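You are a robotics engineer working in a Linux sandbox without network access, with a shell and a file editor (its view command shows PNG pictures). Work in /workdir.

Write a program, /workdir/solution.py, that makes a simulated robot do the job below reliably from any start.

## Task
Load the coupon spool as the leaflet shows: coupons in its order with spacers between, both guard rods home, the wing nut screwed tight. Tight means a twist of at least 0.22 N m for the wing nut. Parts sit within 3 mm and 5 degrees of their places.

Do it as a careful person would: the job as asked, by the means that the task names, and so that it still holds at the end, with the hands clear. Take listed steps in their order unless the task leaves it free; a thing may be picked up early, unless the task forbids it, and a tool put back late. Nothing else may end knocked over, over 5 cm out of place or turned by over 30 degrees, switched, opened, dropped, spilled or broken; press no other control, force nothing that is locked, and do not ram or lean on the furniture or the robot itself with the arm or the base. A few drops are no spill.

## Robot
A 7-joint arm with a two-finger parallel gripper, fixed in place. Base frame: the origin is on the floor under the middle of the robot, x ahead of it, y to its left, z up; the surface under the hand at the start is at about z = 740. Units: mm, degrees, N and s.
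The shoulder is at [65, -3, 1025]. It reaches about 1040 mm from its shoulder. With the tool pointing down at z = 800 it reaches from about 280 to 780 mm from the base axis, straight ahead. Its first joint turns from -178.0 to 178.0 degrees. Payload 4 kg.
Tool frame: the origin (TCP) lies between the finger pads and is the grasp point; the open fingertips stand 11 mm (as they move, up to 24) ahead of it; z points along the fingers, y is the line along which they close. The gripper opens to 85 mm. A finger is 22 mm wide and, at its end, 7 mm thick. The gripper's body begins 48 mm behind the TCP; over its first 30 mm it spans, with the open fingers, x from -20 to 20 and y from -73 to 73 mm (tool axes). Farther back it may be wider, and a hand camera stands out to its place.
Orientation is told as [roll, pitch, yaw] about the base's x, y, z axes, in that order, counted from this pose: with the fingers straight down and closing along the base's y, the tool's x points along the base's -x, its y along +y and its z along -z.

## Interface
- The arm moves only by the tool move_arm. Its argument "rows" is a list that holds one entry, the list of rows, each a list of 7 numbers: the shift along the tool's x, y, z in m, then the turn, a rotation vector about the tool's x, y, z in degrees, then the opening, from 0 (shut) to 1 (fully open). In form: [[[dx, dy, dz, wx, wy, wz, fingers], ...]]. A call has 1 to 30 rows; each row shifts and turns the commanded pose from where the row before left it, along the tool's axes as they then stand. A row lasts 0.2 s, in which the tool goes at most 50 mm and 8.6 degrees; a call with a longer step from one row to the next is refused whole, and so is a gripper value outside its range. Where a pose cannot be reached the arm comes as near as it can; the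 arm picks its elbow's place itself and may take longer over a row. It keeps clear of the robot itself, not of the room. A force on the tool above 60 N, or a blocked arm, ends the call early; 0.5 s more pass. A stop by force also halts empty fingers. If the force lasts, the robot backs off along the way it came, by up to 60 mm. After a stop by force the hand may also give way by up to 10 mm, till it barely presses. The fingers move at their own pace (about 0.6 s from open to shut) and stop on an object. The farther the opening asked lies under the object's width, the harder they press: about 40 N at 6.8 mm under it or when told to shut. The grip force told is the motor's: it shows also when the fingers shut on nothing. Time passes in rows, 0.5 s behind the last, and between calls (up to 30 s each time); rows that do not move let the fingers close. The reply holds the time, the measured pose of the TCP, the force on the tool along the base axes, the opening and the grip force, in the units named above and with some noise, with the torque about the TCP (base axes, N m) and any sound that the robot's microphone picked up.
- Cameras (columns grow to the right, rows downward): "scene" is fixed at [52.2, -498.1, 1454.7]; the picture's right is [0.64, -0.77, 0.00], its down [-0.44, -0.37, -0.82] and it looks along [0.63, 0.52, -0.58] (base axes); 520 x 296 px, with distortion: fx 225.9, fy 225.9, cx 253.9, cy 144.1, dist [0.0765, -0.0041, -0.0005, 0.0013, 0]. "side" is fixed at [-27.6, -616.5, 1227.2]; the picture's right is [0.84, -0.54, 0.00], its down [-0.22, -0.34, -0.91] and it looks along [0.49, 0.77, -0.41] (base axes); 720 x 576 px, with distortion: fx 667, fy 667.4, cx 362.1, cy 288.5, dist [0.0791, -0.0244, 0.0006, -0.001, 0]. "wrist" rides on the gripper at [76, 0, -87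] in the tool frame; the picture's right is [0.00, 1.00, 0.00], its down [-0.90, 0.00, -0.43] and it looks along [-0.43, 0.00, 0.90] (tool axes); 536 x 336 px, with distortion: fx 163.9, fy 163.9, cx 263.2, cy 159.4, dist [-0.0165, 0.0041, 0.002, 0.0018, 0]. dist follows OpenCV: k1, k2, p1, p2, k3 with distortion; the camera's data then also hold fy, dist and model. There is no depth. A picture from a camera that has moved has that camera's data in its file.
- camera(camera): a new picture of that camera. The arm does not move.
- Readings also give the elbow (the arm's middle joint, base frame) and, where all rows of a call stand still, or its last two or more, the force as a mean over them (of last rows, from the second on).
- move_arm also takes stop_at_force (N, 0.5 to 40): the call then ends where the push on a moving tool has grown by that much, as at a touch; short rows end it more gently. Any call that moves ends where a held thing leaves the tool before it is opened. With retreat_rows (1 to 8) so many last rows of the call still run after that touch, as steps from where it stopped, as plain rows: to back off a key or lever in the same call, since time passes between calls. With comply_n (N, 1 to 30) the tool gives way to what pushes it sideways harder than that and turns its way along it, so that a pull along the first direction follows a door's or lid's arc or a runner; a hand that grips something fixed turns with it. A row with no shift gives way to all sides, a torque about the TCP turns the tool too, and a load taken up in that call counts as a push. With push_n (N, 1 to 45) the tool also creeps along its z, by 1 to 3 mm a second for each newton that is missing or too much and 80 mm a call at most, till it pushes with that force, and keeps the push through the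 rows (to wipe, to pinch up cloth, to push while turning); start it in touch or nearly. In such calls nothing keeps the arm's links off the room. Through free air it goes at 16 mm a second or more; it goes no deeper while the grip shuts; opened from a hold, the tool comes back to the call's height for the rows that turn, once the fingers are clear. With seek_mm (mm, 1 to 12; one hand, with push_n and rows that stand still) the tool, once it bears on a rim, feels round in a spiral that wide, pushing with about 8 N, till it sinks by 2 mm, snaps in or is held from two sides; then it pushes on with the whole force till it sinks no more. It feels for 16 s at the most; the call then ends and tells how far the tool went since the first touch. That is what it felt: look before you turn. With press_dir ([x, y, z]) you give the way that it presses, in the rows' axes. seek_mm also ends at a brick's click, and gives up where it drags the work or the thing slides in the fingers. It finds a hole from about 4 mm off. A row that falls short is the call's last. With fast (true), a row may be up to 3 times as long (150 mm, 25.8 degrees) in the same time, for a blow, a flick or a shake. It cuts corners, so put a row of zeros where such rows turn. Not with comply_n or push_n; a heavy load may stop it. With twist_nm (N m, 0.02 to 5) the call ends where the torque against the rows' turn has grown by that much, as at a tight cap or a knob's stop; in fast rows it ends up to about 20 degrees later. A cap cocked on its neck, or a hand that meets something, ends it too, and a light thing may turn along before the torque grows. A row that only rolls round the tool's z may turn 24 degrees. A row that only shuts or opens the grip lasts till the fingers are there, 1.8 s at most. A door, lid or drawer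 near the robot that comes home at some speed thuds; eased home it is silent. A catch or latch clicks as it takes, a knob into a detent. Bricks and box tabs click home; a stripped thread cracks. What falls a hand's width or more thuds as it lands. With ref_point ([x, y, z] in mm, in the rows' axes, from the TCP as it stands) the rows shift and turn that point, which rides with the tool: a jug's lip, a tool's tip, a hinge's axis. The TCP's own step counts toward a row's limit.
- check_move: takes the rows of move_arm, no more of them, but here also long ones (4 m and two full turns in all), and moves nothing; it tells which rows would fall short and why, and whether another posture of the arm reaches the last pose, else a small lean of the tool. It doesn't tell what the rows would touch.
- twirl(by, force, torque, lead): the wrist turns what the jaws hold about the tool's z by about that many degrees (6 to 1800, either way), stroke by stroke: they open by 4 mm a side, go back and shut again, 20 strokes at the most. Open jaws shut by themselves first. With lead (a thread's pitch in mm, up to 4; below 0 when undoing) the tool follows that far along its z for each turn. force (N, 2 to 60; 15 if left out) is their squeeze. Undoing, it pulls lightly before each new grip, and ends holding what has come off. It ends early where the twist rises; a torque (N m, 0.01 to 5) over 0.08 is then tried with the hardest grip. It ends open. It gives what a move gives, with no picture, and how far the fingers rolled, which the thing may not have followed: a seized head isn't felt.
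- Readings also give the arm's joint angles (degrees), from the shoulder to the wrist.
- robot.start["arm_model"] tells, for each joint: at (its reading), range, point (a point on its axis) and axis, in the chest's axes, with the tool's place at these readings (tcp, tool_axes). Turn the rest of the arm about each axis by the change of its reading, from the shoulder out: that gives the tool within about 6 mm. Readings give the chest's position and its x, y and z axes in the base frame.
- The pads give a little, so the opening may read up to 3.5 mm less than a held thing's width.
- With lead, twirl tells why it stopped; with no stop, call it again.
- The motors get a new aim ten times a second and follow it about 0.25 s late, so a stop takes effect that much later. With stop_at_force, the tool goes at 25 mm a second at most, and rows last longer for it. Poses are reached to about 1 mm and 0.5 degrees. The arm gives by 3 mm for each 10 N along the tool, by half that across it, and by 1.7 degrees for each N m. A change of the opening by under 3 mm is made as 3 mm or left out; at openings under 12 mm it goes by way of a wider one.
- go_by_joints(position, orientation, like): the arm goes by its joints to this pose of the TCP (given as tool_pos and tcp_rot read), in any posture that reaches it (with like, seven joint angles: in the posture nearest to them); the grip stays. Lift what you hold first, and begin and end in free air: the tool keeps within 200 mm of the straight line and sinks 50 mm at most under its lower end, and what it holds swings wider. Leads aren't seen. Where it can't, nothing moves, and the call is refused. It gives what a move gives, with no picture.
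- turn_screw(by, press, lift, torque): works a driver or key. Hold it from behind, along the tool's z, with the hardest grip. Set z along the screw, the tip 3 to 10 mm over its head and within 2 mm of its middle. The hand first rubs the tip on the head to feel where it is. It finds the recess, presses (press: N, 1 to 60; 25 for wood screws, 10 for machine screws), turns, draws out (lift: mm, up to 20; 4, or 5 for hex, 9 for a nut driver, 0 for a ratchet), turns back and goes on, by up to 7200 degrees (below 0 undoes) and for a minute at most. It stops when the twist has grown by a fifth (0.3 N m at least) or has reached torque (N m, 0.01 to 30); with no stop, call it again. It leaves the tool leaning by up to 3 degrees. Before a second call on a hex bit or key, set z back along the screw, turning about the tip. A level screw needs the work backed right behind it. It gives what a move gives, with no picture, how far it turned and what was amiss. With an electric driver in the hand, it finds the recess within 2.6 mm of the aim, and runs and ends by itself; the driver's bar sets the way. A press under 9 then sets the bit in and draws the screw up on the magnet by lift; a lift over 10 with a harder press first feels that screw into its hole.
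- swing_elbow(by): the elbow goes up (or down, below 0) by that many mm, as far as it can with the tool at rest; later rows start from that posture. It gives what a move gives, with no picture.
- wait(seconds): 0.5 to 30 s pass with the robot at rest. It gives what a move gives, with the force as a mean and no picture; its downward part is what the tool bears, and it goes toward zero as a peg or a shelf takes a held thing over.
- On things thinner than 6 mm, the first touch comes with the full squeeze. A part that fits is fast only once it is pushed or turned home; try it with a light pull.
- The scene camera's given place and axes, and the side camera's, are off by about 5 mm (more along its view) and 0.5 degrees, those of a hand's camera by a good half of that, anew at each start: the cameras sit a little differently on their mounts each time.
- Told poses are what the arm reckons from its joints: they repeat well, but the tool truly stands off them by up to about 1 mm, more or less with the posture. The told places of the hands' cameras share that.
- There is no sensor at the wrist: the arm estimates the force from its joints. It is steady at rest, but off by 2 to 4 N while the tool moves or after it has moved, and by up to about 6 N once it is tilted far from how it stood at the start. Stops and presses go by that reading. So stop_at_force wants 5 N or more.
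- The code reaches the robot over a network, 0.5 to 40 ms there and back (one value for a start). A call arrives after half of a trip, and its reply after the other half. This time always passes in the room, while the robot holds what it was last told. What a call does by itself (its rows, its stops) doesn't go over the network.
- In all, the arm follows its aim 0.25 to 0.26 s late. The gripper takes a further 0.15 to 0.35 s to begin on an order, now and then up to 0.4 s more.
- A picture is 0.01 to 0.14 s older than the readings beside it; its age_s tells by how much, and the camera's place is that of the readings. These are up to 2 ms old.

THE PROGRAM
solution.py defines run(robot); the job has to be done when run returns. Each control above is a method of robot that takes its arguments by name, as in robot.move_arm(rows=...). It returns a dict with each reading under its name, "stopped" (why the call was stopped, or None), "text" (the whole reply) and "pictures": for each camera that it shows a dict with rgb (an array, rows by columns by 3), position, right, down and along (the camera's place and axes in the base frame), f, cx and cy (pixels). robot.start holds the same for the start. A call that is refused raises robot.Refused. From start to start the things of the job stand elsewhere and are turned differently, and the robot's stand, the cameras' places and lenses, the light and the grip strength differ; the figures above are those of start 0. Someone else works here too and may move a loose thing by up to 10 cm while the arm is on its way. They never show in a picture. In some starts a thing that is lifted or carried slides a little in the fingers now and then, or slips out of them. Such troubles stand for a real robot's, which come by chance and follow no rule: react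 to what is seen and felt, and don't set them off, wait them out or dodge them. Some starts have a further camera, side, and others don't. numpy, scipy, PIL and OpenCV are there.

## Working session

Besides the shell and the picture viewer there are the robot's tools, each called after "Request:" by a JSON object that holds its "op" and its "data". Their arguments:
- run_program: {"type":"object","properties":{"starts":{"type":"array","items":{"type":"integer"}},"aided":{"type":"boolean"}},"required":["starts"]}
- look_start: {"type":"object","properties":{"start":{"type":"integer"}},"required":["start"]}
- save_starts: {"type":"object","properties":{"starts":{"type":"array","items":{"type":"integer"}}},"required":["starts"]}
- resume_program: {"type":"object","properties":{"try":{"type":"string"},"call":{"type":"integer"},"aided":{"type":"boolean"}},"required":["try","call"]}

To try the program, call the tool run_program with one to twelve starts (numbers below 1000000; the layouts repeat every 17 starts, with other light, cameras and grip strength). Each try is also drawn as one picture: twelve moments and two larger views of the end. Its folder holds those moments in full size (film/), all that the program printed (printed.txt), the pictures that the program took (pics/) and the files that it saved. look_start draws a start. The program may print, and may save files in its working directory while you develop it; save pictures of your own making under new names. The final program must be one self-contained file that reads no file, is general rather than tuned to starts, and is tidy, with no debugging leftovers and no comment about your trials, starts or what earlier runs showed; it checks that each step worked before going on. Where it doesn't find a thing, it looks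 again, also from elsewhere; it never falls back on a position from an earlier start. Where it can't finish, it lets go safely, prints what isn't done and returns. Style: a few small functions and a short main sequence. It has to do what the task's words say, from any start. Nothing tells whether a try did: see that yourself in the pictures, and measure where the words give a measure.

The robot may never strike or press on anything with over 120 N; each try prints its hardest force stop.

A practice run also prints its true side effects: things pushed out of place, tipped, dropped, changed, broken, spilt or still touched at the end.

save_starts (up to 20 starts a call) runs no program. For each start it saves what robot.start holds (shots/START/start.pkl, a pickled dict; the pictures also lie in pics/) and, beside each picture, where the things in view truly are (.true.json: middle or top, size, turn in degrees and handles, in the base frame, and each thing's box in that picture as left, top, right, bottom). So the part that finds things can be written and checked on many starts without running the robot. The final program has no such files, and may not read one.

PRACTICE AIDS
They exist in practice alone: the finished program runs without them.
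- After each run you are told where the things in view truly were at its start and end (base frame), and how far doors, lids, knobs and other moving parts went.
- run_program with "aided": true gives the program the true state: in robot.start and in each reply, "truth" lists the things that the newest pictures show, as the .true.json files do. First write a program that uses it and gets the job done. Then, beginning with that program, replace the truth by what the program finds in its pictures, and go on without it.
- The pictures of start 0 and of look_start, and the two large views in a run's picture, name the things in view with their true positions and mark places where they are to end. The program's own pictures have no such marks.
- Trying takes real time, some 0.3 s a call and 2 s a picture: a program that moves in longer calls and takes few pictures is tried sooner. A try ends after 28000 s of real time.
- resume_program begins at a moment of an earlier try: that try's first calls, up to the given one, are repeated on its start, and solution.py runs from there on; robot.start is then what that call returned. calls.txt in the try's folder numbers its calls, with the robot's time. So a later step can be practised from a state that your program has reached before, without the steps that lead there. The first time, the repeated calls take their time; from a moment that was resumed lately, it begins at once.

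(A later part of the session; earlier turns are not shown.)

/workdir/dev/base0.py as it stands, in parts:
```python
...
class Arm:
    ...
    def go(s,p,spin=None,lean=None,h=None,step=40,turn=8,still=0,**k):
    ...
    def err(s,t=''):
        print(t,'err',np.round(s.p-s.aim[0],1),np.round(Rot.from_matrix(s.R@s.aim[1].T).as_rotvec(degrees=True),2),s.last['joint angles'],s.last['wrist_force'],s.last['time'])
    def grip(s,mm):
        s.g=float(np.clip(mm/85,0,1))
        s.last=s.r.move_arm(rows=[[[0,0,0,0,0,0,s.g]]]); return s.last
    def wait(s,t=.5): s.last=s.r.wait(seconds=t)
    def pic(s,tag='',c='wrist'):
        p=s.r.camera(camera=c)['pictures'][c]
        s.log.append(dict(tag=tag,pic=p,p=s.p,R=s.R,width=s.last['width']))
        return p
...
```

```bash
cd /workdir; head -44 runs/004_start0/printed.txt; ls runs/004_start0 .
```

```text
survey err [-0.1 -0.9 -0.3] [ 0.05 -0.09  0.1 ] [55.8, 18.1, -5.5, 89.7, 1.8, 72.2, 148.5] [0.3, -1.2, -1.6] 1.3
    err [-0.  -0.6 -0.4] [ 0.  0. -0.] [55.8, 18.2, -5.4, 89.6, 1.8, 72.3, 148.4] [1.8, -0.1, -1.1] 2.4
survey err [0.4 1.1 1.1] [-0.19  0.12  0.2 ] [31.3, 18.2, 8.5, 89.3, -2.6, 72.9, 152.8] [-0.7, -0.8, -0.9] 5.0
    err [0.4 1.  1. ] [-0.19  0.12  0.2 ] [31.3, 18.2, 8.5, 89.3, -2.6, 72.9, 152.8] [-0.7, -0.8, -1.0] 6.1
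survey err [-0.9 -0.4 -0.2] [ 0.23 -0.19 -0.2 ] [7.9, 18.4, 25.1, 90.6, -8.3, 72.7, 158.3] [0.7, -0.7, 0.3] 8.1
    err [-0.6 -0.  -0.3] [ 0.15 -0.13 -0.2 ] [8.0, 18.5, 25.1, 90.5, -8.3, 72.7, 158.2] [-0.2, -0.2, -0.3] 9.1
survey err [-0.4  0.2 -0.2] [ 0.12  0.08 -0.  ] [19.5, 37.6, 57.2, 72.1, -30.9, 86.0, 23.8] [-0.6, -0.2, -1.1] 13.5
    err [-0.3  0.4 -0.1] [0.12 0.08 0.2 ] [19.4, 37.5, 57.1, 72.1, -30.9, 86.0, 24.0] [-0.7, -0.1, -1.0] 14.5
survey err [ 0.6 -0.7 -0.7] [ 0.04 -0.09  0.  ] [51.4, 35.4, 49.9, 72.2, -26.5, 83.8, 20.6] [0.6, -0.3, -1.0] 17.0
    err [ 0.4 -0.7 -1. ] [ 0.04 -0.09  0.  ] [51.4, 35.4, 49.9, 72.2, -26.5, 83.8, 20.6] [0.8, -0.9, -1.1] 18.0
survey err [ 0.5 -0.1 -1. ] [-0.14 -0.04 -0.3 ] [82.0, 33.4, 40.3, 71.8, -20.9, 82.1, 16.0] [-0.3, 0.1, -1.5] 20.9
    err [ 0.5 -0.1 -1. ] [-0.14 -0.04 -0.3 ] [82.0, 33.4, 40.3, 71.8, -20.9, 82.1, 16.0] [-0.2, 0.0, -1.5] 21.9
base err [ 1.4  0.4 -0.1] [-0.03  0.1   0.33] [50.5, 30.1, 53.1, 100.8, -26.8, 62.8, 26.9] [-0.2, 0.7, -0.8] 24.8
    err [1.2 0.6 0.1] [-0.19 -0.05  0.33] [50.8, 30.1, 53.2, 100.9, -26.7, 62.6, 26.7] [-0.6, -0.5, -0.5] 25.8
base err [ 0.6  0.4 -0.3] [ 0.    0.   -0.07] [59.6, 38.9, 72.7, 101.3, -39.5, 70.4, -36.0] [0.5, -1.4, -0.3] 28.5
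    err [0.5 0.7 0.1] [ 0.09  0.05 -0.07] [59.6, 38.8, 72.7, 101.3, -39.5, 70.4, -36.0] [0.0, -1.0, -0.1] 29.6
base err [-0.5 -0.1  0.5] [-0.14 -0.28 -0.27] [63.4, 50.6, 89.7, 101.8, -51.3, 82.0, -99.6] [-0.9, -2.0, -0.5] 32.1
    err [-0.4  0.   0.5] [-0.07 -0.21  0.03] [63.3, 50.5, 89.6, 101.8, -51.3, 82.0, -99.4] [-0.7, -2.1, -0.5] 33.1
base err [-0.3 -0.5  0.2] [0.2  0.3  0.03] [38.3, 25.4, 33.6, 100.5, -16.3, 59.3, 91.3] [0.1, 0.9, -0.7] 39.5
    err [-0.4 -0.6  0.1] [ 0.1   0.4  -0.17] [38.3, 25.4, 33.7, 100.5, -16.3, 59.3, 91.1] [-0.1, 0.7, -0.6] 40.5
base err [0.4 0.  0. ] [ 0.26 -0.17  0.33] [24.7, 23.2, 14.0, 100.5, -6.8, 56.8, 157.2] [0.8, 0.1, -1.2] 43.0
    err [ 0.2  0.2 -0.3] [ 0.26 -0.17  0.13] [24.8, 23.3, 14.0, 100.5, -6.9, 56.8, 157.0] [0.9, 0.1, -1.2] 44.1
baselow err [ 0.  -0.3  0.5] [-0.04  0.22  0.13] [24.9, 28.5, 14.4, 104.8, -9.1, 48.1, 159.0] [0.7, 0.4, 0.6] 45.0
    err [ 0.1 -0.3  0.6] [-0.04  0.22  0.13] [24.9, 28.5, 14.3, 104.8, -9.1, 48.1, 159.1] [0.3, 0.6, 0.5] 46.0
baselow err [ 0.1  0.4 -0.2] [-0.3   0.   -0.07] [38.9, 31.0, 34.6, 105.5, -22.0, 50.4, 96.1] [-0.6, -1.8, -1.0] 48.6
    err [ 0.2  0.2 -0.4] [-0.3  -0.    0.13] [38.9, 31.0, 34.6, 105.5, -22.0, 50.3, 96.2] [-0.7, -1.8, -1.0] 49.6
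baselow err [ 0.1  0.9 -1.3] [ 0.05 -0.19 -0.37] [50.8, 36.8, 54.7, 106.3, -36.2, 56.0, 34.5] [0.6, -1.1, -0.8] 52.1
    err [ 0.1  0.6 -1.1] [ 0.05 -0.19 -0.17] [50.7, 36.8, 54.6, 106.3, -36.2, 56.0, 34.6] [0.7, -1.1, -0.7] 53.2
baselow err [ 0.1 -1.   0.2] [-0.05  0.09 -0.17] [58.4, 46.1, 72.5, 106.2, -48.5, 66.4, -28.6] [-0.4, -0.9, -0.3] 55.7
    err [-0.1 -0.7  0.5] [ 0.09  0.05 -0.07] [58.4, 46.0, 72.5, 106.2, -48.5, 66.4, -28.5] [-0.8, -0.8, -1.1] 56.7
baselow err [-0.1  0.4  0.3] [-0.21  0.07 -0.17] [61.8, 57.5, 87.4, 106.2, -58.8, 79.2, -94.5] [0.0, 0.2, -0.2] 59.3
    err [-0.2  0.5  0.4] [-0.14  0.14  0.03] [61.7, 57.4, 87.4, 106.2, -58.8, 79.2, -94.3] [-0.1, 0.4, -0.2] 60.3
coupon err [-0.4  0.8  0.2] [0.03 0.1  0.27] [75.9, 67.6, 73.2, 80.9, -64.7, 78.4, -107.7] [1.5, 0.4, 0.6] 66.8
    err [-0.4  0.8  0.7] [0.03 0.1  0.37] [75.9, 67.5, 73.2, 80.9, -64.7, 78.4, -107.5] [1.3, 0.5, 0.6] 67.8
coupon err [ 0.6  0.4 -1.1] [ 0.38  0.23 -0.23] [72.5, 61.6, 61.6, 81.0, -55.8, 70.4, -37.0] [1.2, 0.0, -1.4] 70.4
    err [ 0.7  0.2 -1.1] [ 0.47  0.18 -0.43] [72.6, 61.6, 61.6, 81.0, -55.8, 70.4, -37.2] [1.4, 0.1, -1.6] 71.4
coupon err [-0.3 -0.7  0.2] [-0.36 -0.06  0.27] [68.0, 56.1, 48.6, 80.6, -43.8, 63.2, 31.2] [0.6, -0.6, -1.3] 74.0
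    err [-0.8  0.2  0.1] [-0.22 -0.21  0.17] [68.1, 56.0, 48.6, 80.8, -43.9, 63.0, 31.2] [0.0, -0.8, -1.0] 75.0
coupon err [ 0.1 -0.7  0.5] [ 0.05 -0.09  0.17] [59.5, 51.0, 30.7, 80.4, -28.5, 56.3, 96.1] [-0.6, -0.6, -0.8] 77.5
    err [ 0.3 -0.8  0.1] [0.   0.   0.07] [59.5, 51.1, 30.7, 80.4, -28.6, 56.3, 96.0] [-0.3, 0.0, -0.4] 78.5
coupon err [0.5 0.8 0.7] [ 0.14 -0.17 -0.33] [49.4, 48.7, 11.7, 79.8, -11.1, 52.5, 158.0] [0.1, 0.0, -0.5] 81.1
    err [0.3 0.5 0.2] [ 0.12 -0.08 -0.43] [49.5, 48.7, 11.8, 79.8, -11.1, 52.5, 157.9] [0.1, -0.2, -0.3] 82.1
spacer err [ 0.7 -0.4  0. ] [ 0.01  0.41 -0.37] [38.4, 14.3, 29.4, 138.0, -13.9, 30.6, 166.3] [-0.2, -0.4, 0.8] 88.1
    err [ 0.6 -0.4  0.1] [ 0.08  0.29 -0.37] [38.3, 14.2, 29.3, 138.1, -14.0, 30.5, 166.4] [-0.4, -0.4, -0.1] 89.1
.:
dev
pics
runs
shots
solution.py
start0
tmp

runs/004_start0:
calls.txt
film
film.png
log.pkl
pics
printed.txt
solution.py
```

```bash
cd /workdir; cat > dev/v0.py <<'E'
import numpy as np, cv2, pickle
from scipy.spatial.transform import Rotation as Rot
from scipy.optimize import least_squares
class View:
    mount=np.zeros(6)
    def __init__(s,pic):
        s.rgb=pic['rgb'].astype(np.float32); s.R0=np.column_stack([pic['right'],pic['down'],pic['along']]); s.p0=np.array(pic['position'],float)
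        s.K=np.array([pic['f'],pic.get('fy',pic['f'])]); s.c=np.array([pic['cx'],pic['cy']]); s.d=pic['dist']
    def pose(s,m=None):
        m=View.mount if m is None else m
        return s.p0+s.R0@m[:3], s.R0@Rot.from_rotvec(m[3:],degrees=True).as_matrix()
    def project(s,P,m=None):
        p,R=s.pose(m); q=(P-p)@R; z=np.maximum(q[...,2],1e-3)
        x,y=np.clip(q[...,0]/z,-3,3),np.clip(q[...,1]/z,-3,3); k1,k2,p1,p2,k3=s.d
        r2=x*x+y*y; k=1+r2*(k1+r2*(k2+r2*k3))
        return np.stack([x*k+2*p1*x*y+p2*(r2+2*x*x), y*k+p1*(r2+2*y*y)+2*p2*x*y],-1)*s.K+s.c
    def ortho(s,x0,x1,y0,y1,z,res):
        X,Y=np.meshgrid(np.arange(x0,x1,res),np.arange(y1,y0,-res))
        uv=s.project(np.stack([X,Y,X*0+z],-1)).astype(np.float32)
        return cv2.remap(s.rgb,uv[...,0],uv[...,1],cv2.INTER_CUBIC)
def save(im,f='tmp/a.png'): cv2.imwrite(f,np.clip(im,0,255).astype(np.uint8)[...,::-1])
E
cat > tmp/t.py <<'E'
import sys; sys.path.insert(0,'dev')
from v0 import *
log,tr=pickle.load(open('runs/004_start0/log.pkl','rb'))
V=[View(l['pic']) for l in log if l['tag']=='survey']
ims=[v.ortho(0,950,-450,850,754,1.6) for v in V]
save(np.vstack([np.hstack(ims[:3]),np.hstack(ims[3:])]))
E
python3 tmp/t.py
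```

```text
(no output)
```

View /workdir/tmp/a.png

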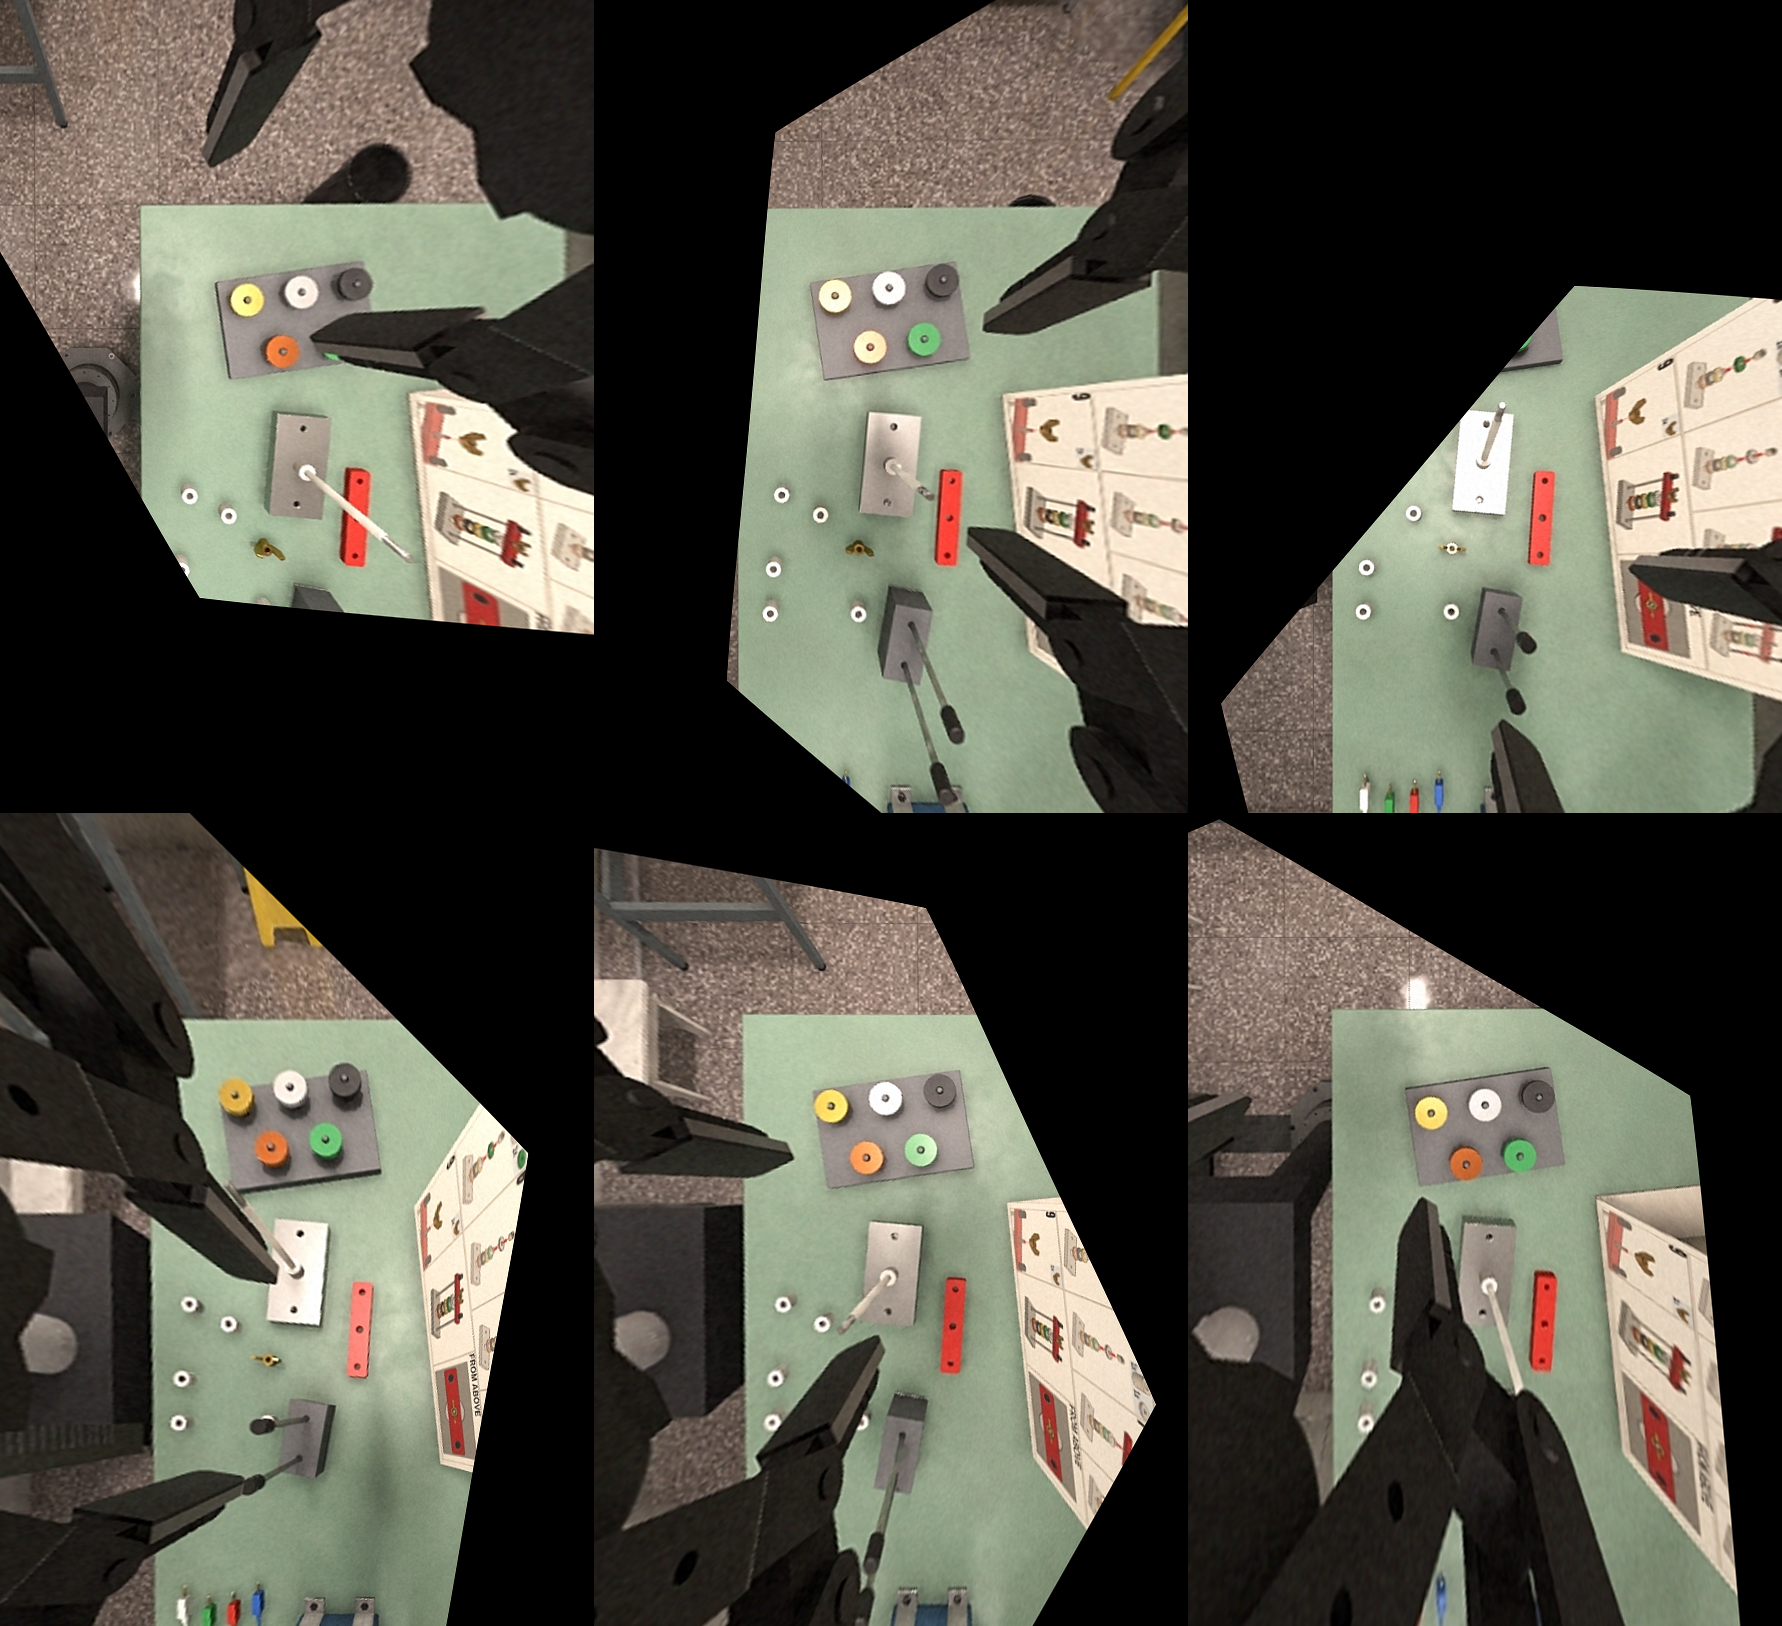

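```bash
cd /workdir; cat > dev/v1.py <<'E'
from v0 import *
from scipy.spatial import ConvexHull
from scipy.ndimage import map_coordinates
class Solid:
    def __init__(s,pts,step=2.):
        h=ConvexHull(pts); s.planes=h.equations; s.v=h.points
        s.uniq=np.unique(np.round(h.equations,5),axis=0)
        P,T,F=[],[],[]
        for i,(tri,nb) in enumerate(zip(h.simplices,h.neighbors)):
            for k,j in enumerate(nb):
                if j>i and h.equations[i,:3]@h.equations[j,:3]<0.9999:
                    a,b=h.points[np.delete(tri,k)]; n=int(np.ceil(np.linalg.norm(b-a)/step))
                    for t in (np.arange(n)+.5)/n: P.append(a+t*(b-a));T.append((b-a)/n);F.append((i,j))
        s.P,s.T,s.F=np.array(P),np.array(T),np.array(F)
        s.sharp=(s.planes[s.F[:,0],:3]*s.planes[s.F[:,1],:3]).sum(1)<.8
    def edges(s,eye):
        f=(s.planes[:,:3]@eye+s.planes[:,3]>0)[s.F]
        k=(f[:,0]!=f[:,1])|(f[:,0]&s.sharp)
        return s.P[k],s.T[k]
    def hides(s,P,eye,grow=-.1):
        a=P@s.uniq[:,:3].T+s.uniq[:,3]-grow; b=s.uniq[:,:3]@eye+s.uniq[:,3]-grow
        t=a/np.where(np.abs(a-b)<1e-9,1e-9,a-b)
        return np.maximum(np.where(a>b,t,0).max(1),0)<np.minimum(np.where(a<=b,t,1).min(1),1)
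def cyl(r,z0,z1,x=0,y=0,r1=None):
    a=np.arange(40)*np.pi/20
    return Solid(np.array([[x+q*np.cos(t),y+q*np.sin(t),z] for z,q in((z0,r),(z1,r1 or r)) for t in a]))
def hole(r,z,x=0): return cyl(r,z-2,z+.02,x)
def box(x,y,z0,z1): return Solid(np.array([[i*x/2,j*y/2,z] for i in(-1,1) for j in(-1,1) for z in(z0,z1)]))
def outline(shape,eye):
    E=[s.edges(eye) for s in shape]; P=np.vstack([e[0] for e in E]);T=np.vstack([e[1] for e in E])
    k=~np.any([s.hides(P,eye) for s in shape],0)
    return P[k],T[k]
def pose(q):
    return np.array(q[:3]),Rot.from_rotvec(q[3:],degrees=True).as_matrix()
def grads(v):
    if not hasattr(v,'g'):
        im=cv2.GaussianBlur(v.rgb,(0,0),.6)
        v.g=np.dstack([cv2.Sobel(im,cv2.CV_32F,1,0)/8,cv2.Sobel(im,cv2.CV_32F,0,1)/8])
    return v.g
def samp(im,uv):
    uv=uv.astype(np.float32)
    return np.concatenate([cv2.remap(np.ascontiguousarray(im[...,i:i+3]),uv[...,0],uv[...,1],cv2.INTER_CUBIC) for i in range(0,im.shape[2],3)],-1)
def match(v,shape,q,reach):
    t,R=pose(q); eye=(v.pose()[0]-t)@R
    P,T=outline(shape,eye)
    uv=v.project(P@R.T+t); d=v.project((P+T)@R.T+t)-uv; L=np.linalg.norm(d,axis=1)+1e-9
    n=np.column_stack([-d[:,1],d[:,0]])/L[:,None]
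    s=np.arange(-reach-.5,reach+.6,.5)
    g=samp(grads(v),uv[:,None]+s[None,:,None]*n[:,None])
    m=np.linalg.norm(g[...,:3]*n[:,None,:1]+g[...,3:]*n[:,None,1:],axis=2)
    c=m[:,1:-1]; pk=(c>=m[:,:-2])&(c>m[:,2:])
    i=np.argmax(pk*np.sqrt(c)*np.exp(-.5*(s[1:-1]/(.6*reach))**2),1)+1; k=np.arange(len(P))
    a,b,c=m[k,i-1],m[k,i],m[k,i+1]
    off=s[i]+.25*np.clip((a-c)/np.minimum(a-2*b+c,-1e-6),-1,1)
    w=np.clip(b/25,0,1)*np.minimum(L,3)*pk[k,i-1]*(uv>2).all(1)*(uv<[533,333]).all(1)
    return P,n,(uv*n).sum(1)+off,w,off,uv
def fit(items,views,sig,mountsig=None,reaches=(4,3,2,1.5,1.5)):
    """items: list of [shape,q,viewidx]"""
    q0=np.array([i[1] for i in items],float); q=q0.copy(); sig=np.array(sig,float)
    for reach in reaches:
        M=[(k,views[j],*match(views[j],it[0],q[k],reach)) for k,it in enumerate(items) for j in it[2]]
        def res(x):
            m=x[:6] if mountsig is not None else View.mount; Q=x[6:].reshape(-1,6); out=[]
            for k,v,P,n,d,w,_,_ in M:
                t,R=pose(Q[k]); r=(v.project(P@R.T+t,m)*n).sum(1)-d
                sc=reach/3
                out.append(np.sqrt(w)*np.sign(r)*sc*np.sqrt(np.log1p((r/sc)**2)))
            out.append(((Q-q0)/sig).ravel()); out.append(x[:6]/(1 if mountsig is None else np.array(mountsig)))
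            return np.concatenate(out)
        x=least_squares(res,np.r_[View.mount,q.ravel()],diff_step=None,x_scale=1,max_nfev=6).x
        q=x[6:].reshape(-1,6)
        if mountsig is not None: View.mount=x[:6]
    return q
def draw(v,shape,q,size=60,k=6):
    t,R=pose(q); P,T=outline(shape,(v.pose()[0]-t)@R); uv=v.project(P@R.T+t)
    c=(uv.min(0)+uv.max(0))/2
    A=np.array([[k,0,(size/2-c[0])*k],[0,k,(size/2-c[1])*k]])
    im=np.ascontiguousarray(cv2.warpAffine(v.rgb,A,(int(size*k),int(size*k)),flags=cv2.INTER_CUBIC))
    for u in uv@A[:,:2].T+A[:,2]: cv2.circle(im,tuple(int(round(a)) for a in u),0,(255,0,255),2)
    return im
def grid(ims,cols):
    ims=list(ims)
    while len(ims)%cols: ims.append(ims[0]*0)
    return np.vstack([np.hstack(ims[i:i+cols]) for i in range(0,len(ims),cols)])
E
cat > tmp/t.py <<'E'
import sys; sys.path.insert(0,'dev')
from v1 import *
log,tr=pickle.load(open('runs/004_start0/log.pkl','rb'))
V=[View(l['pic']) for l in log]
tag=lambda *t:[i for i,l in enumerate(log) if l['tag'] in t]
T=lambda n:[t for t in tr if n in t['name']]
coupon=[cyl(24,0,5)]
bar=[box(152,32,0,10)]
base=[box(160,84,0,14)]
items=[[coupon,[*T(n)[0]['centre'][:2],762,0,0,0],tag('survey','coupon')] for n in ('alum','copper','brass','coated')]
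items+=[[base,[475,111,740,0,0,-95],tag('survey','base','baselow')],[bar,[572,23,740,0,0,-94],tag('survey','top bar')]]
q=fit(items,V,[5,5,1,.01,.01,3],[3,3,3,.3,.3,.3],(5,4,3,2,1.5))
np.set_printoptions(precision=2,suppress=True)
print(q,View.mount)
pickle.dump((q,View.mount),open('tmp/cal0.pkl','wb'))
base=[box(160,84,0,14),cyl(11.5,14,28),cyl(5,28,133),cyl(4,133,155),hole(4.5,14,55),hole(4.5,14,-55)]
save(grid([draw(V[j],base,q[4],160,4) for j in tag('base','baselow')[2:8]],3))
E
time python3 tmp/t.py
```

```text
[[471.16 384.64 762.41  -0.     0.    -0.08]
 [442.1  294.52 762.16  -0.     0.    -0.3 ]
 [388.39 372.85 762.2    0.     0.     0.02]
 [524.71 305.92 762.04  -0.    -0.     0.  ]
 [475.21 111.04 741.05   0.     0.   -95.24]
 [571.94  22.77 738.4    0.     0.   -93.97]] [1.02 2.33 3.51 0.22 0.19 0.29]
real	0m7.124s
user	0m10.013s
sys	0m0.402s
```

View /workdir/tmp/a.png

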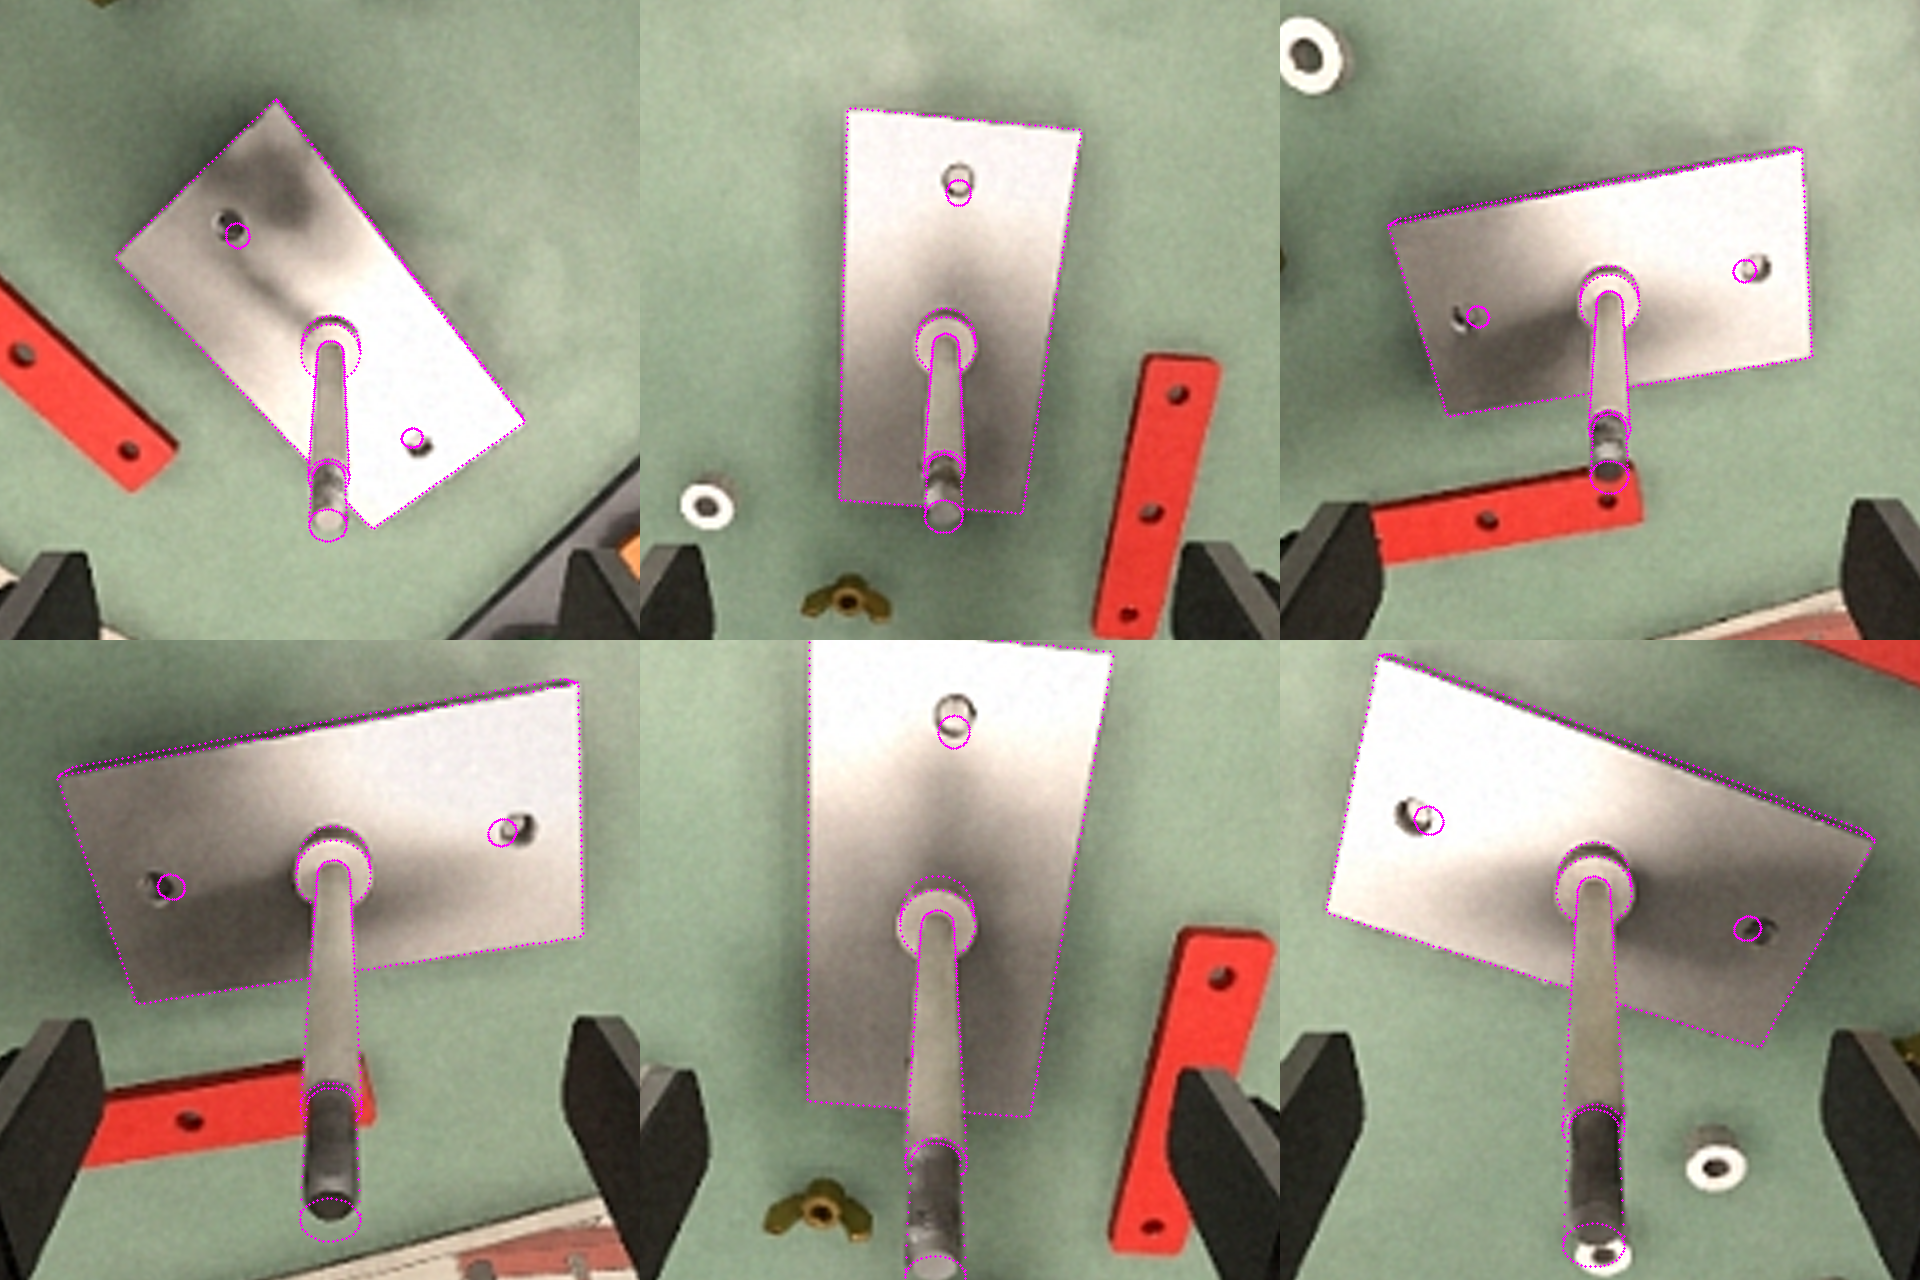

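```bash
cd /workdir; cat > tmp/t.py <<'E'
import sys; sys.path.insert(0,'dev')
from v1 import *
from scipy.optimize import minimize
np.set_printoptions(precision=2,suppress=True,linewidth=200)
log,tr=pickle.load(open('runs/004_start0/log.pkl','rb'))
V=[View(l['pic']) for l in log]
tag=lambda *t:[i for i,l in enumerate(log) if l['tag'] in t]
q,View.mount=pickle.load(open('tmp/cal0.pkl','rb'))
def score(shape,q,idx):
    t,R=pose(q); S=W=0
    for j in idx:
        v=V[j];P,T=outline(shape,(v.pose()[0]-t)@R)
        uv=v.project(P@R.T+t); d=v.project((P+T)@R.T+t)-uv
        g=samp(grads(v),uv[:,None])[:,0]
        L=np.linalg.norm(d,axis=1)+1e-9
        m=np.linalg.norm(g[:,:3]*-d[:,1:]+g[:,3:]*d[:,:1],axis=1)/L
        S+=(np.sqrt(m+1)*L).sum();W+=L.sum()
    return S/W
def tune(f,x,idx,span=1.2):
    x=np.array(x,float)
    for sp in (span,span/2,span/4):
        for i in range(len(x)):
            c=np.linspace(-sp,sp,9); sc=[]
            for d in c:
                y=x.copy();y[i]+=d; sc.append(score(*f(y),idx))
            x[i]+=c[np.argmax(sc)]
    print(x); return f(x)
ims=[]
bq=q[4].copy();bq[2]=740
s,Q=tune(lambda p:([box(p[0],p[1],0,p[2]),cyl(p[3],p[2],p[4]),cyl(p[5],p[4],p[6]),cyl(p[7],p[6],p[8]),hole(p[9],p[2],p[10]),hole(p[9],p[2],-p[10])],bq),[160,84,15,11.5,29,5,132,4,153,5,60],tag('base','baselow'))
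ims+=[draw(V[j],s,Q,160,3) for j in tag('baselow')[:2]]
s,Q=tune(lambda p:([cyl(p[0],0,p[1]),hole(p[2],p[1])],[p[3],p[4],p[5],0,0,0]),[24,5,5.6,471.1,384.6,762],tag('coupon'))
ims+=[draw(V[j],s,Q,80,6) for j in tag('coupon')[:2]]
s,Q=tune(lambda p:([cyl(p[0],0,p[1]),hole(p[2],p[1])],[p[3],p[4],740,0,0,0]),[11.5,14,5.6,302,62],tag('spacer'))
ims+=[draw(V[j],s,Q,48,10) for j in tag('spacer')[1:2]]
s,Q=tune(lambda p:([box(p[0],p[1],0,p[2]),hole(p[3],p[2]),hole(p[4],p[2],p[5]),hole(p[4],p[2],-p[5])],[p[6],p[7],740,0,0,-93.97]),[152,32,10,5.6,4.7,60,572,22.8],tag('top bar','baselow'))
ims+=[draw(V[j],s,Q,120,4) for j in tag('top bar')[:1]]
s,Q=tune(lambda p:([cyl(p[0],p[1],148),cyl(p[2],36,p[1])],[p[3],p[4],744,p[5],p[6],0]),[8,128,3.5,498.5,-120,0,0],tag('rod'),2)
ims+=[draw(V[j],s,Q,120,4) for j in tag('rod')[:2]]
save(grid(ims,4))
E
time python3 tmp/t.py
```

```text
[159.17  82.2   16.12  11.8   29.97   4.78 133.05   3.93 152.7    5.75  59.55]
[ 24.82   3.65   6.12 471.03 384.68 762.67]
[ 11.88  13.03   5.6  302.15  61.7 ]
[150.43  31.85   8.65   5.75   4.7   59.7  571.62  23.25]
[   7.38  128.75    3.75  500.12 -121.62    0.      0.25]
real	0m36.664s
user	0m36.571s
sys	0m0.248s
```

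View /workdir/tmp/a.png

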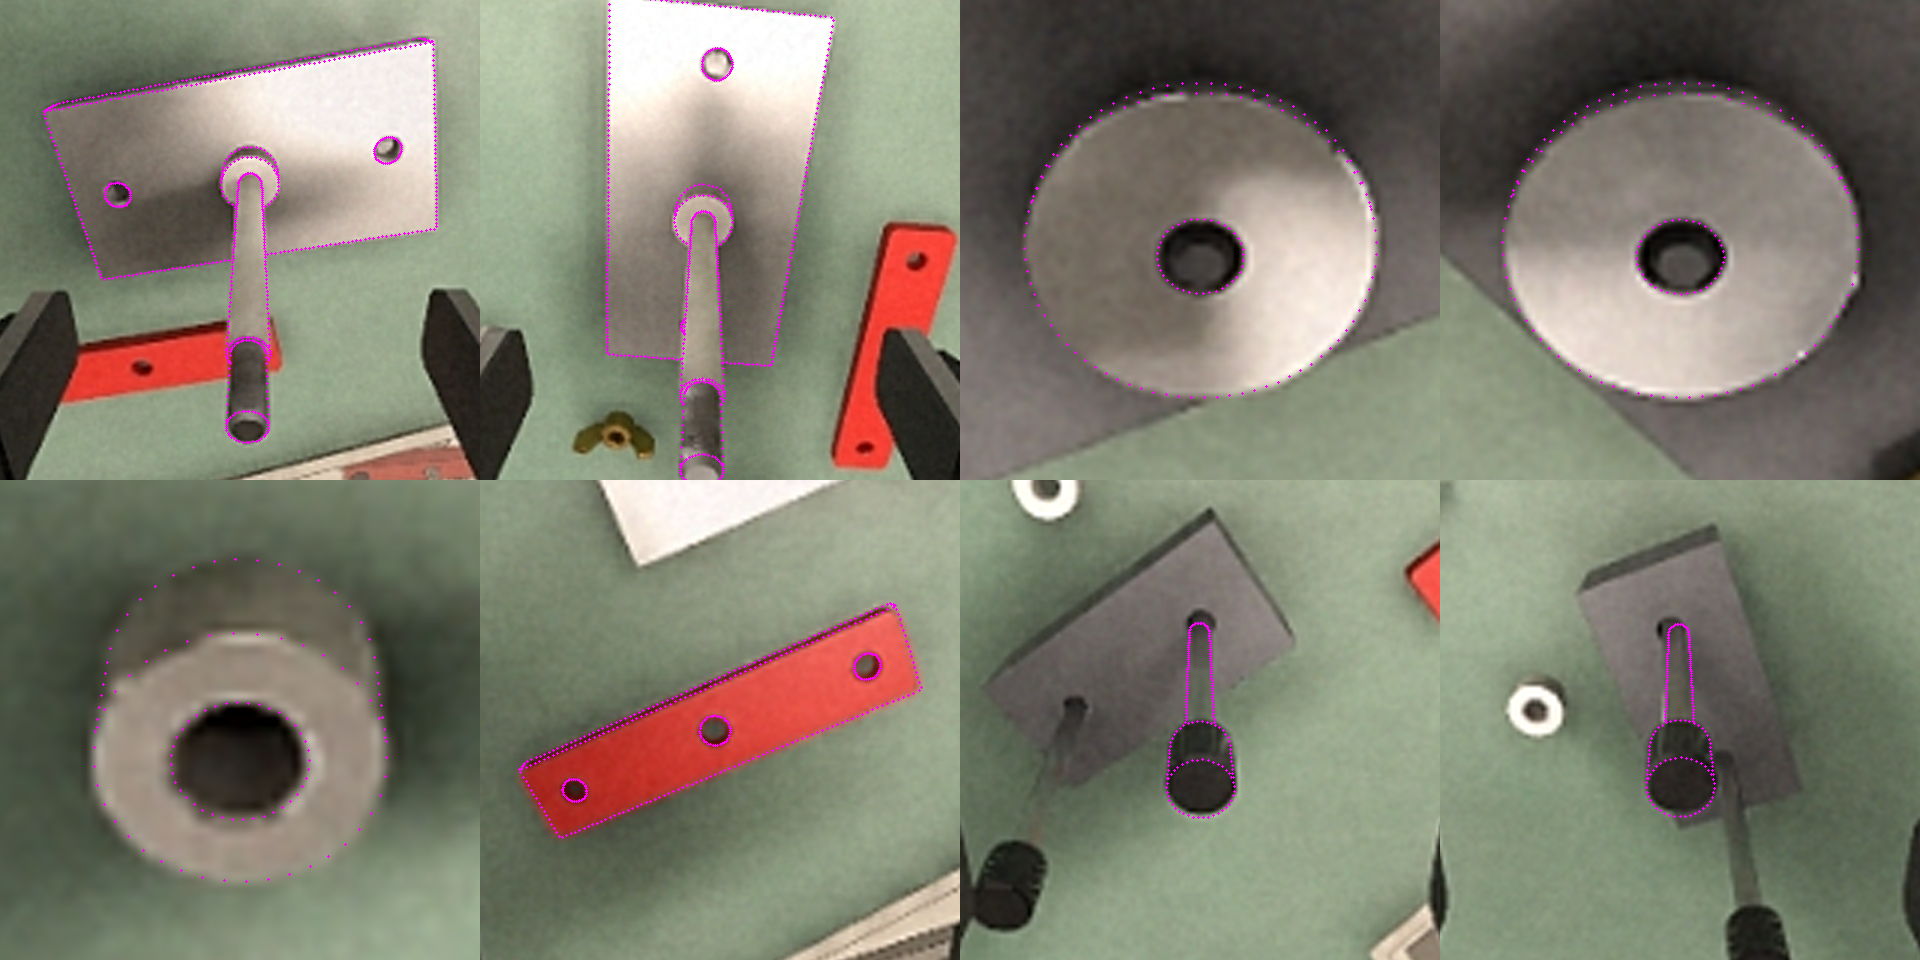

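```bash
cd /workdir; cat > tmp/t.py <<'E'
import sys; sys.path.insert(0,'dev')
from v1 import *
np.set_printoptions(precision=2,suppress=True,linewidth=200)
log,tr=pickle.load(open('runs/004_start0/log.pkl','rb'))
V=[View(l['pic']) for l in log]
tag=lambda *t:[i for i,l in enumerate(log) if l['tag'] in t]
q,View.mount=pickle.load(open('tmp/cal0.pkl','rb'))
print(np.mean([l['R'].T@(l['pic']['position']-l['p']) for l in log],0),np.std([l['R'].T@(l['pic']['position']-l['p']) for l in log],0))
print(np.round(np.mean([l['R'].T@v.R0 for l,v in zip(log,V)],0),4).tolist())
l=log[0]; v=V[0]
v.rgb=np.median([x.rgb for x in V],0).astype(np.float32); v.rgb=255*(v.rgb/255)**.5
def bx(x0,x1,y0,y1,z0,z1): return Solid(np.array([[i,j,k] for i in(x0,x1) for j in(y0,y1) for k in(z0,z1)]))
Q=[*l['p'],*Rot.from_matrix(l['R']).as_rotvec(degrees=True)]
ims=[draw(v,[bx(-11,11,s*42.6,s*49.6,11-37.5,11)],Q,90,7) for s in(-1,1)]
nut=[cyl(9,0,11)]
for j in tag('wing')[1:]:
    ims.append(draw(V[j],nut,[425,-26,740,0,0,-6],63,10))
for j in tag('baselow')[1:3]:
    ims.append(draw(V[j],nut,[425,-26,740,0,0,-6],63,10))
save(grid(ims,3))
E
time python3 tmp/t.py
```

```text
[ 76.3    0.05 -87.3 ] [0.19 0.25 0.16]
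[[0.0006, -0.9027, -0.4303], [1.0, 0.0005, 0.0004], [-0.0001, -0.4303, 0.9027]]
real	0m1.217s
user	0m1.094s
sys	0m0.220s
```

View /workdir/tmp/a.png

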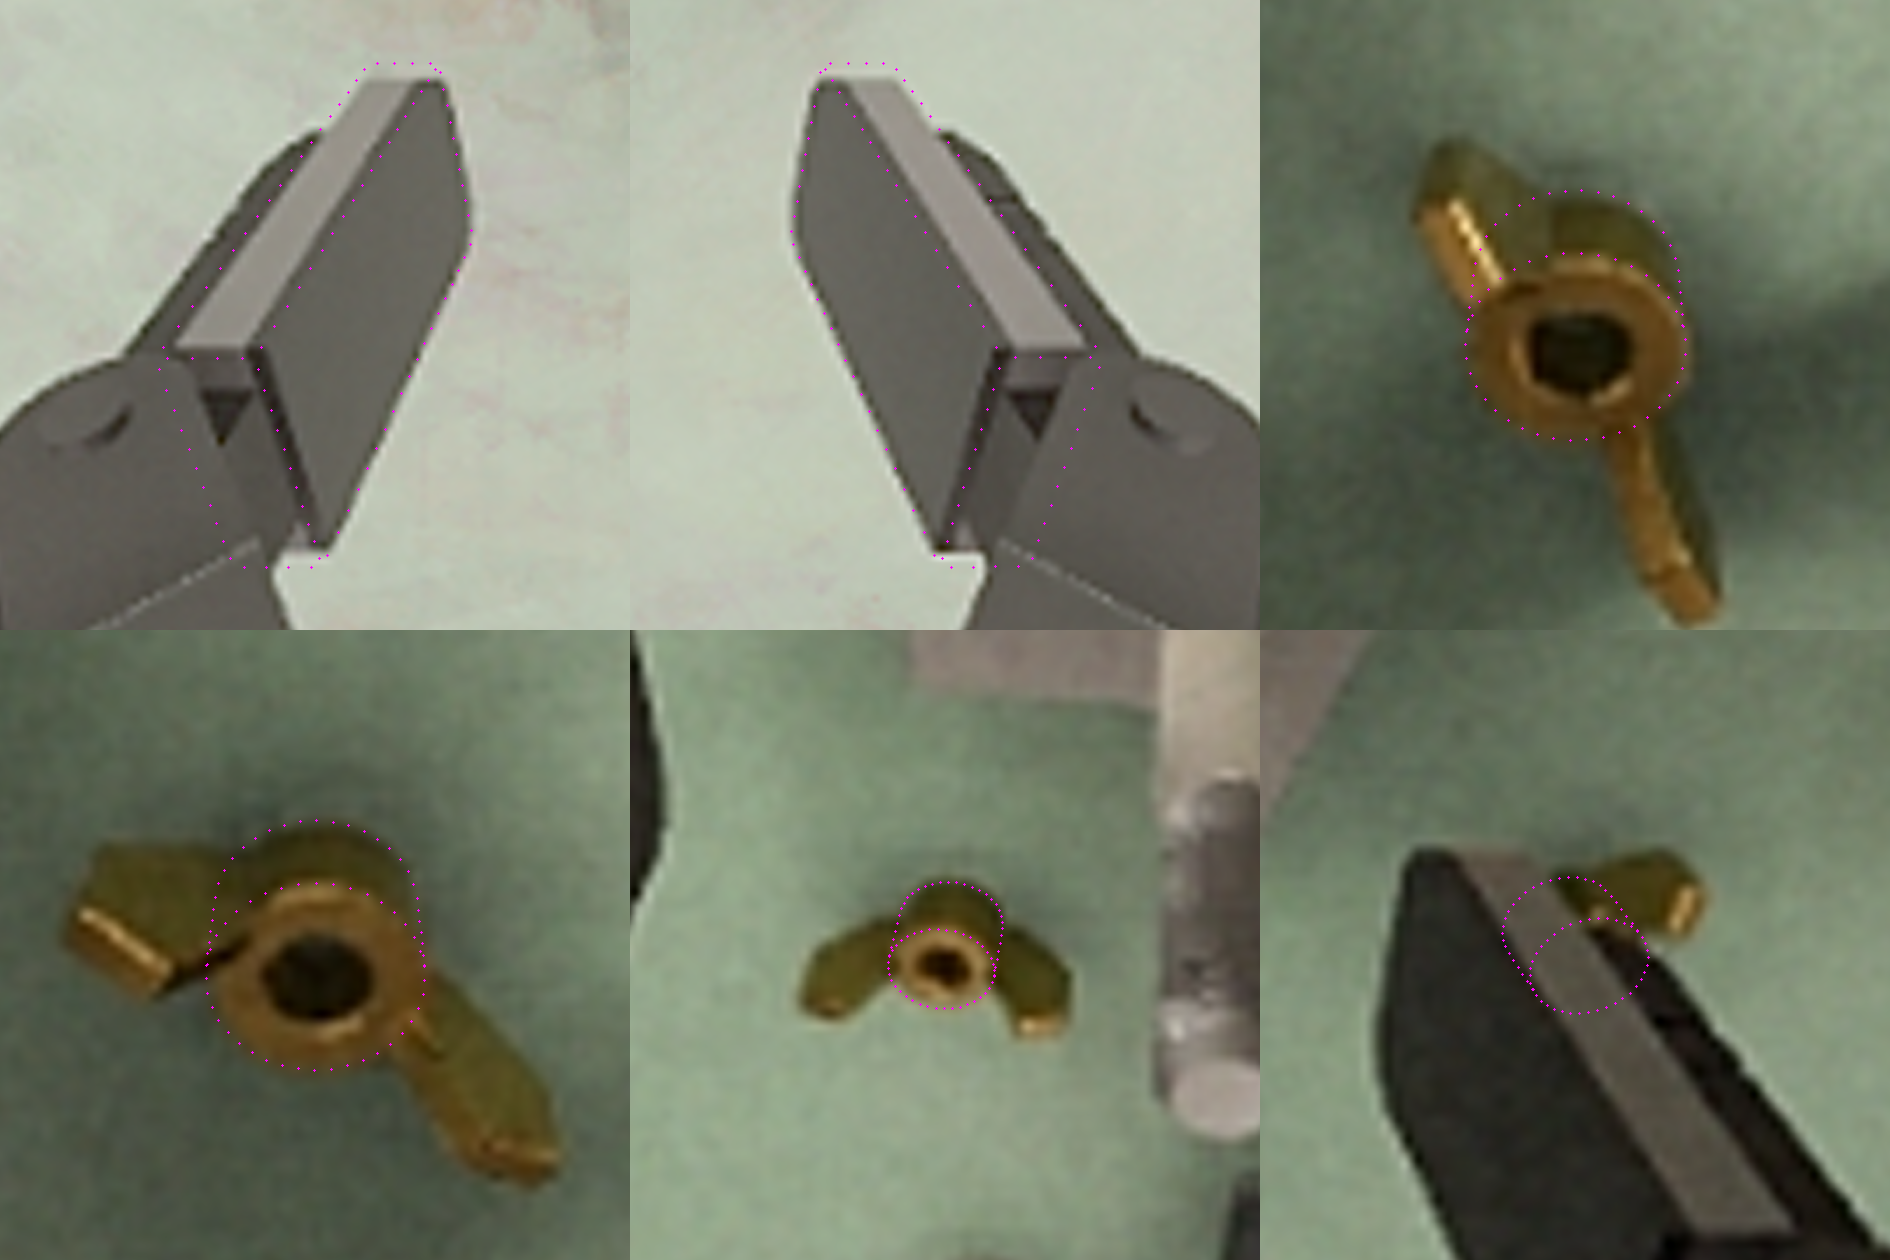

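```bash
cd /workdir; cat dev/base0.py > solution.py; cat >> solution.py <<'E'
def run(robot):
    a=Arm(robot)
    P=np.array([475,111,960.])
    a.go(P,90); a.err('first')
    for i in range(3):
        a.go(P); a.err('again')
    def raw(rows,t):
        a.last=robot.move_arm(rows=[rows]); a.err(t)
    for i in range(3): raw([[0,0,0,0,0,0,1]],'zero')
    for i in range(6): raw([[0.0004,0,0,0,0,0,1]],'x+.4')
    for i in range(6): raw([[-0.0004,0,0,0,0,0,1]],'x-.4')
    for i in range(4): raw([[0,0.0004,0,0,0,0,1]],'y+.4')
    for i in range(4): raw([[0,-0.0004,0,0,0,0,1]],'y-.4')
    for i in range(6): raw([[0,0,0.004,0,0,0,1]],'z4')
    a.go(P);a.err();
    a.go(P+[-100,0,0]);a.grip(0);print(a.last['width']);a.go([375,111,775]);a.err()
    a.go([375,111,750],step=1,stop_at_force=5);a.err();print(a.last['text'])
    a.wait();a.err()
    raw([[0,0,0,0,0,0,0]],'zero')
    raw([[0,0,-.001,0,0,0,0]],'up1')
    raw([[0,0,-.001,0,0,0,0]],'up1')
    raw([[0,0,-.001,0,0,0,0]],'up1')
    a.go([375,111,900])
E
```

```text
(no output)
```

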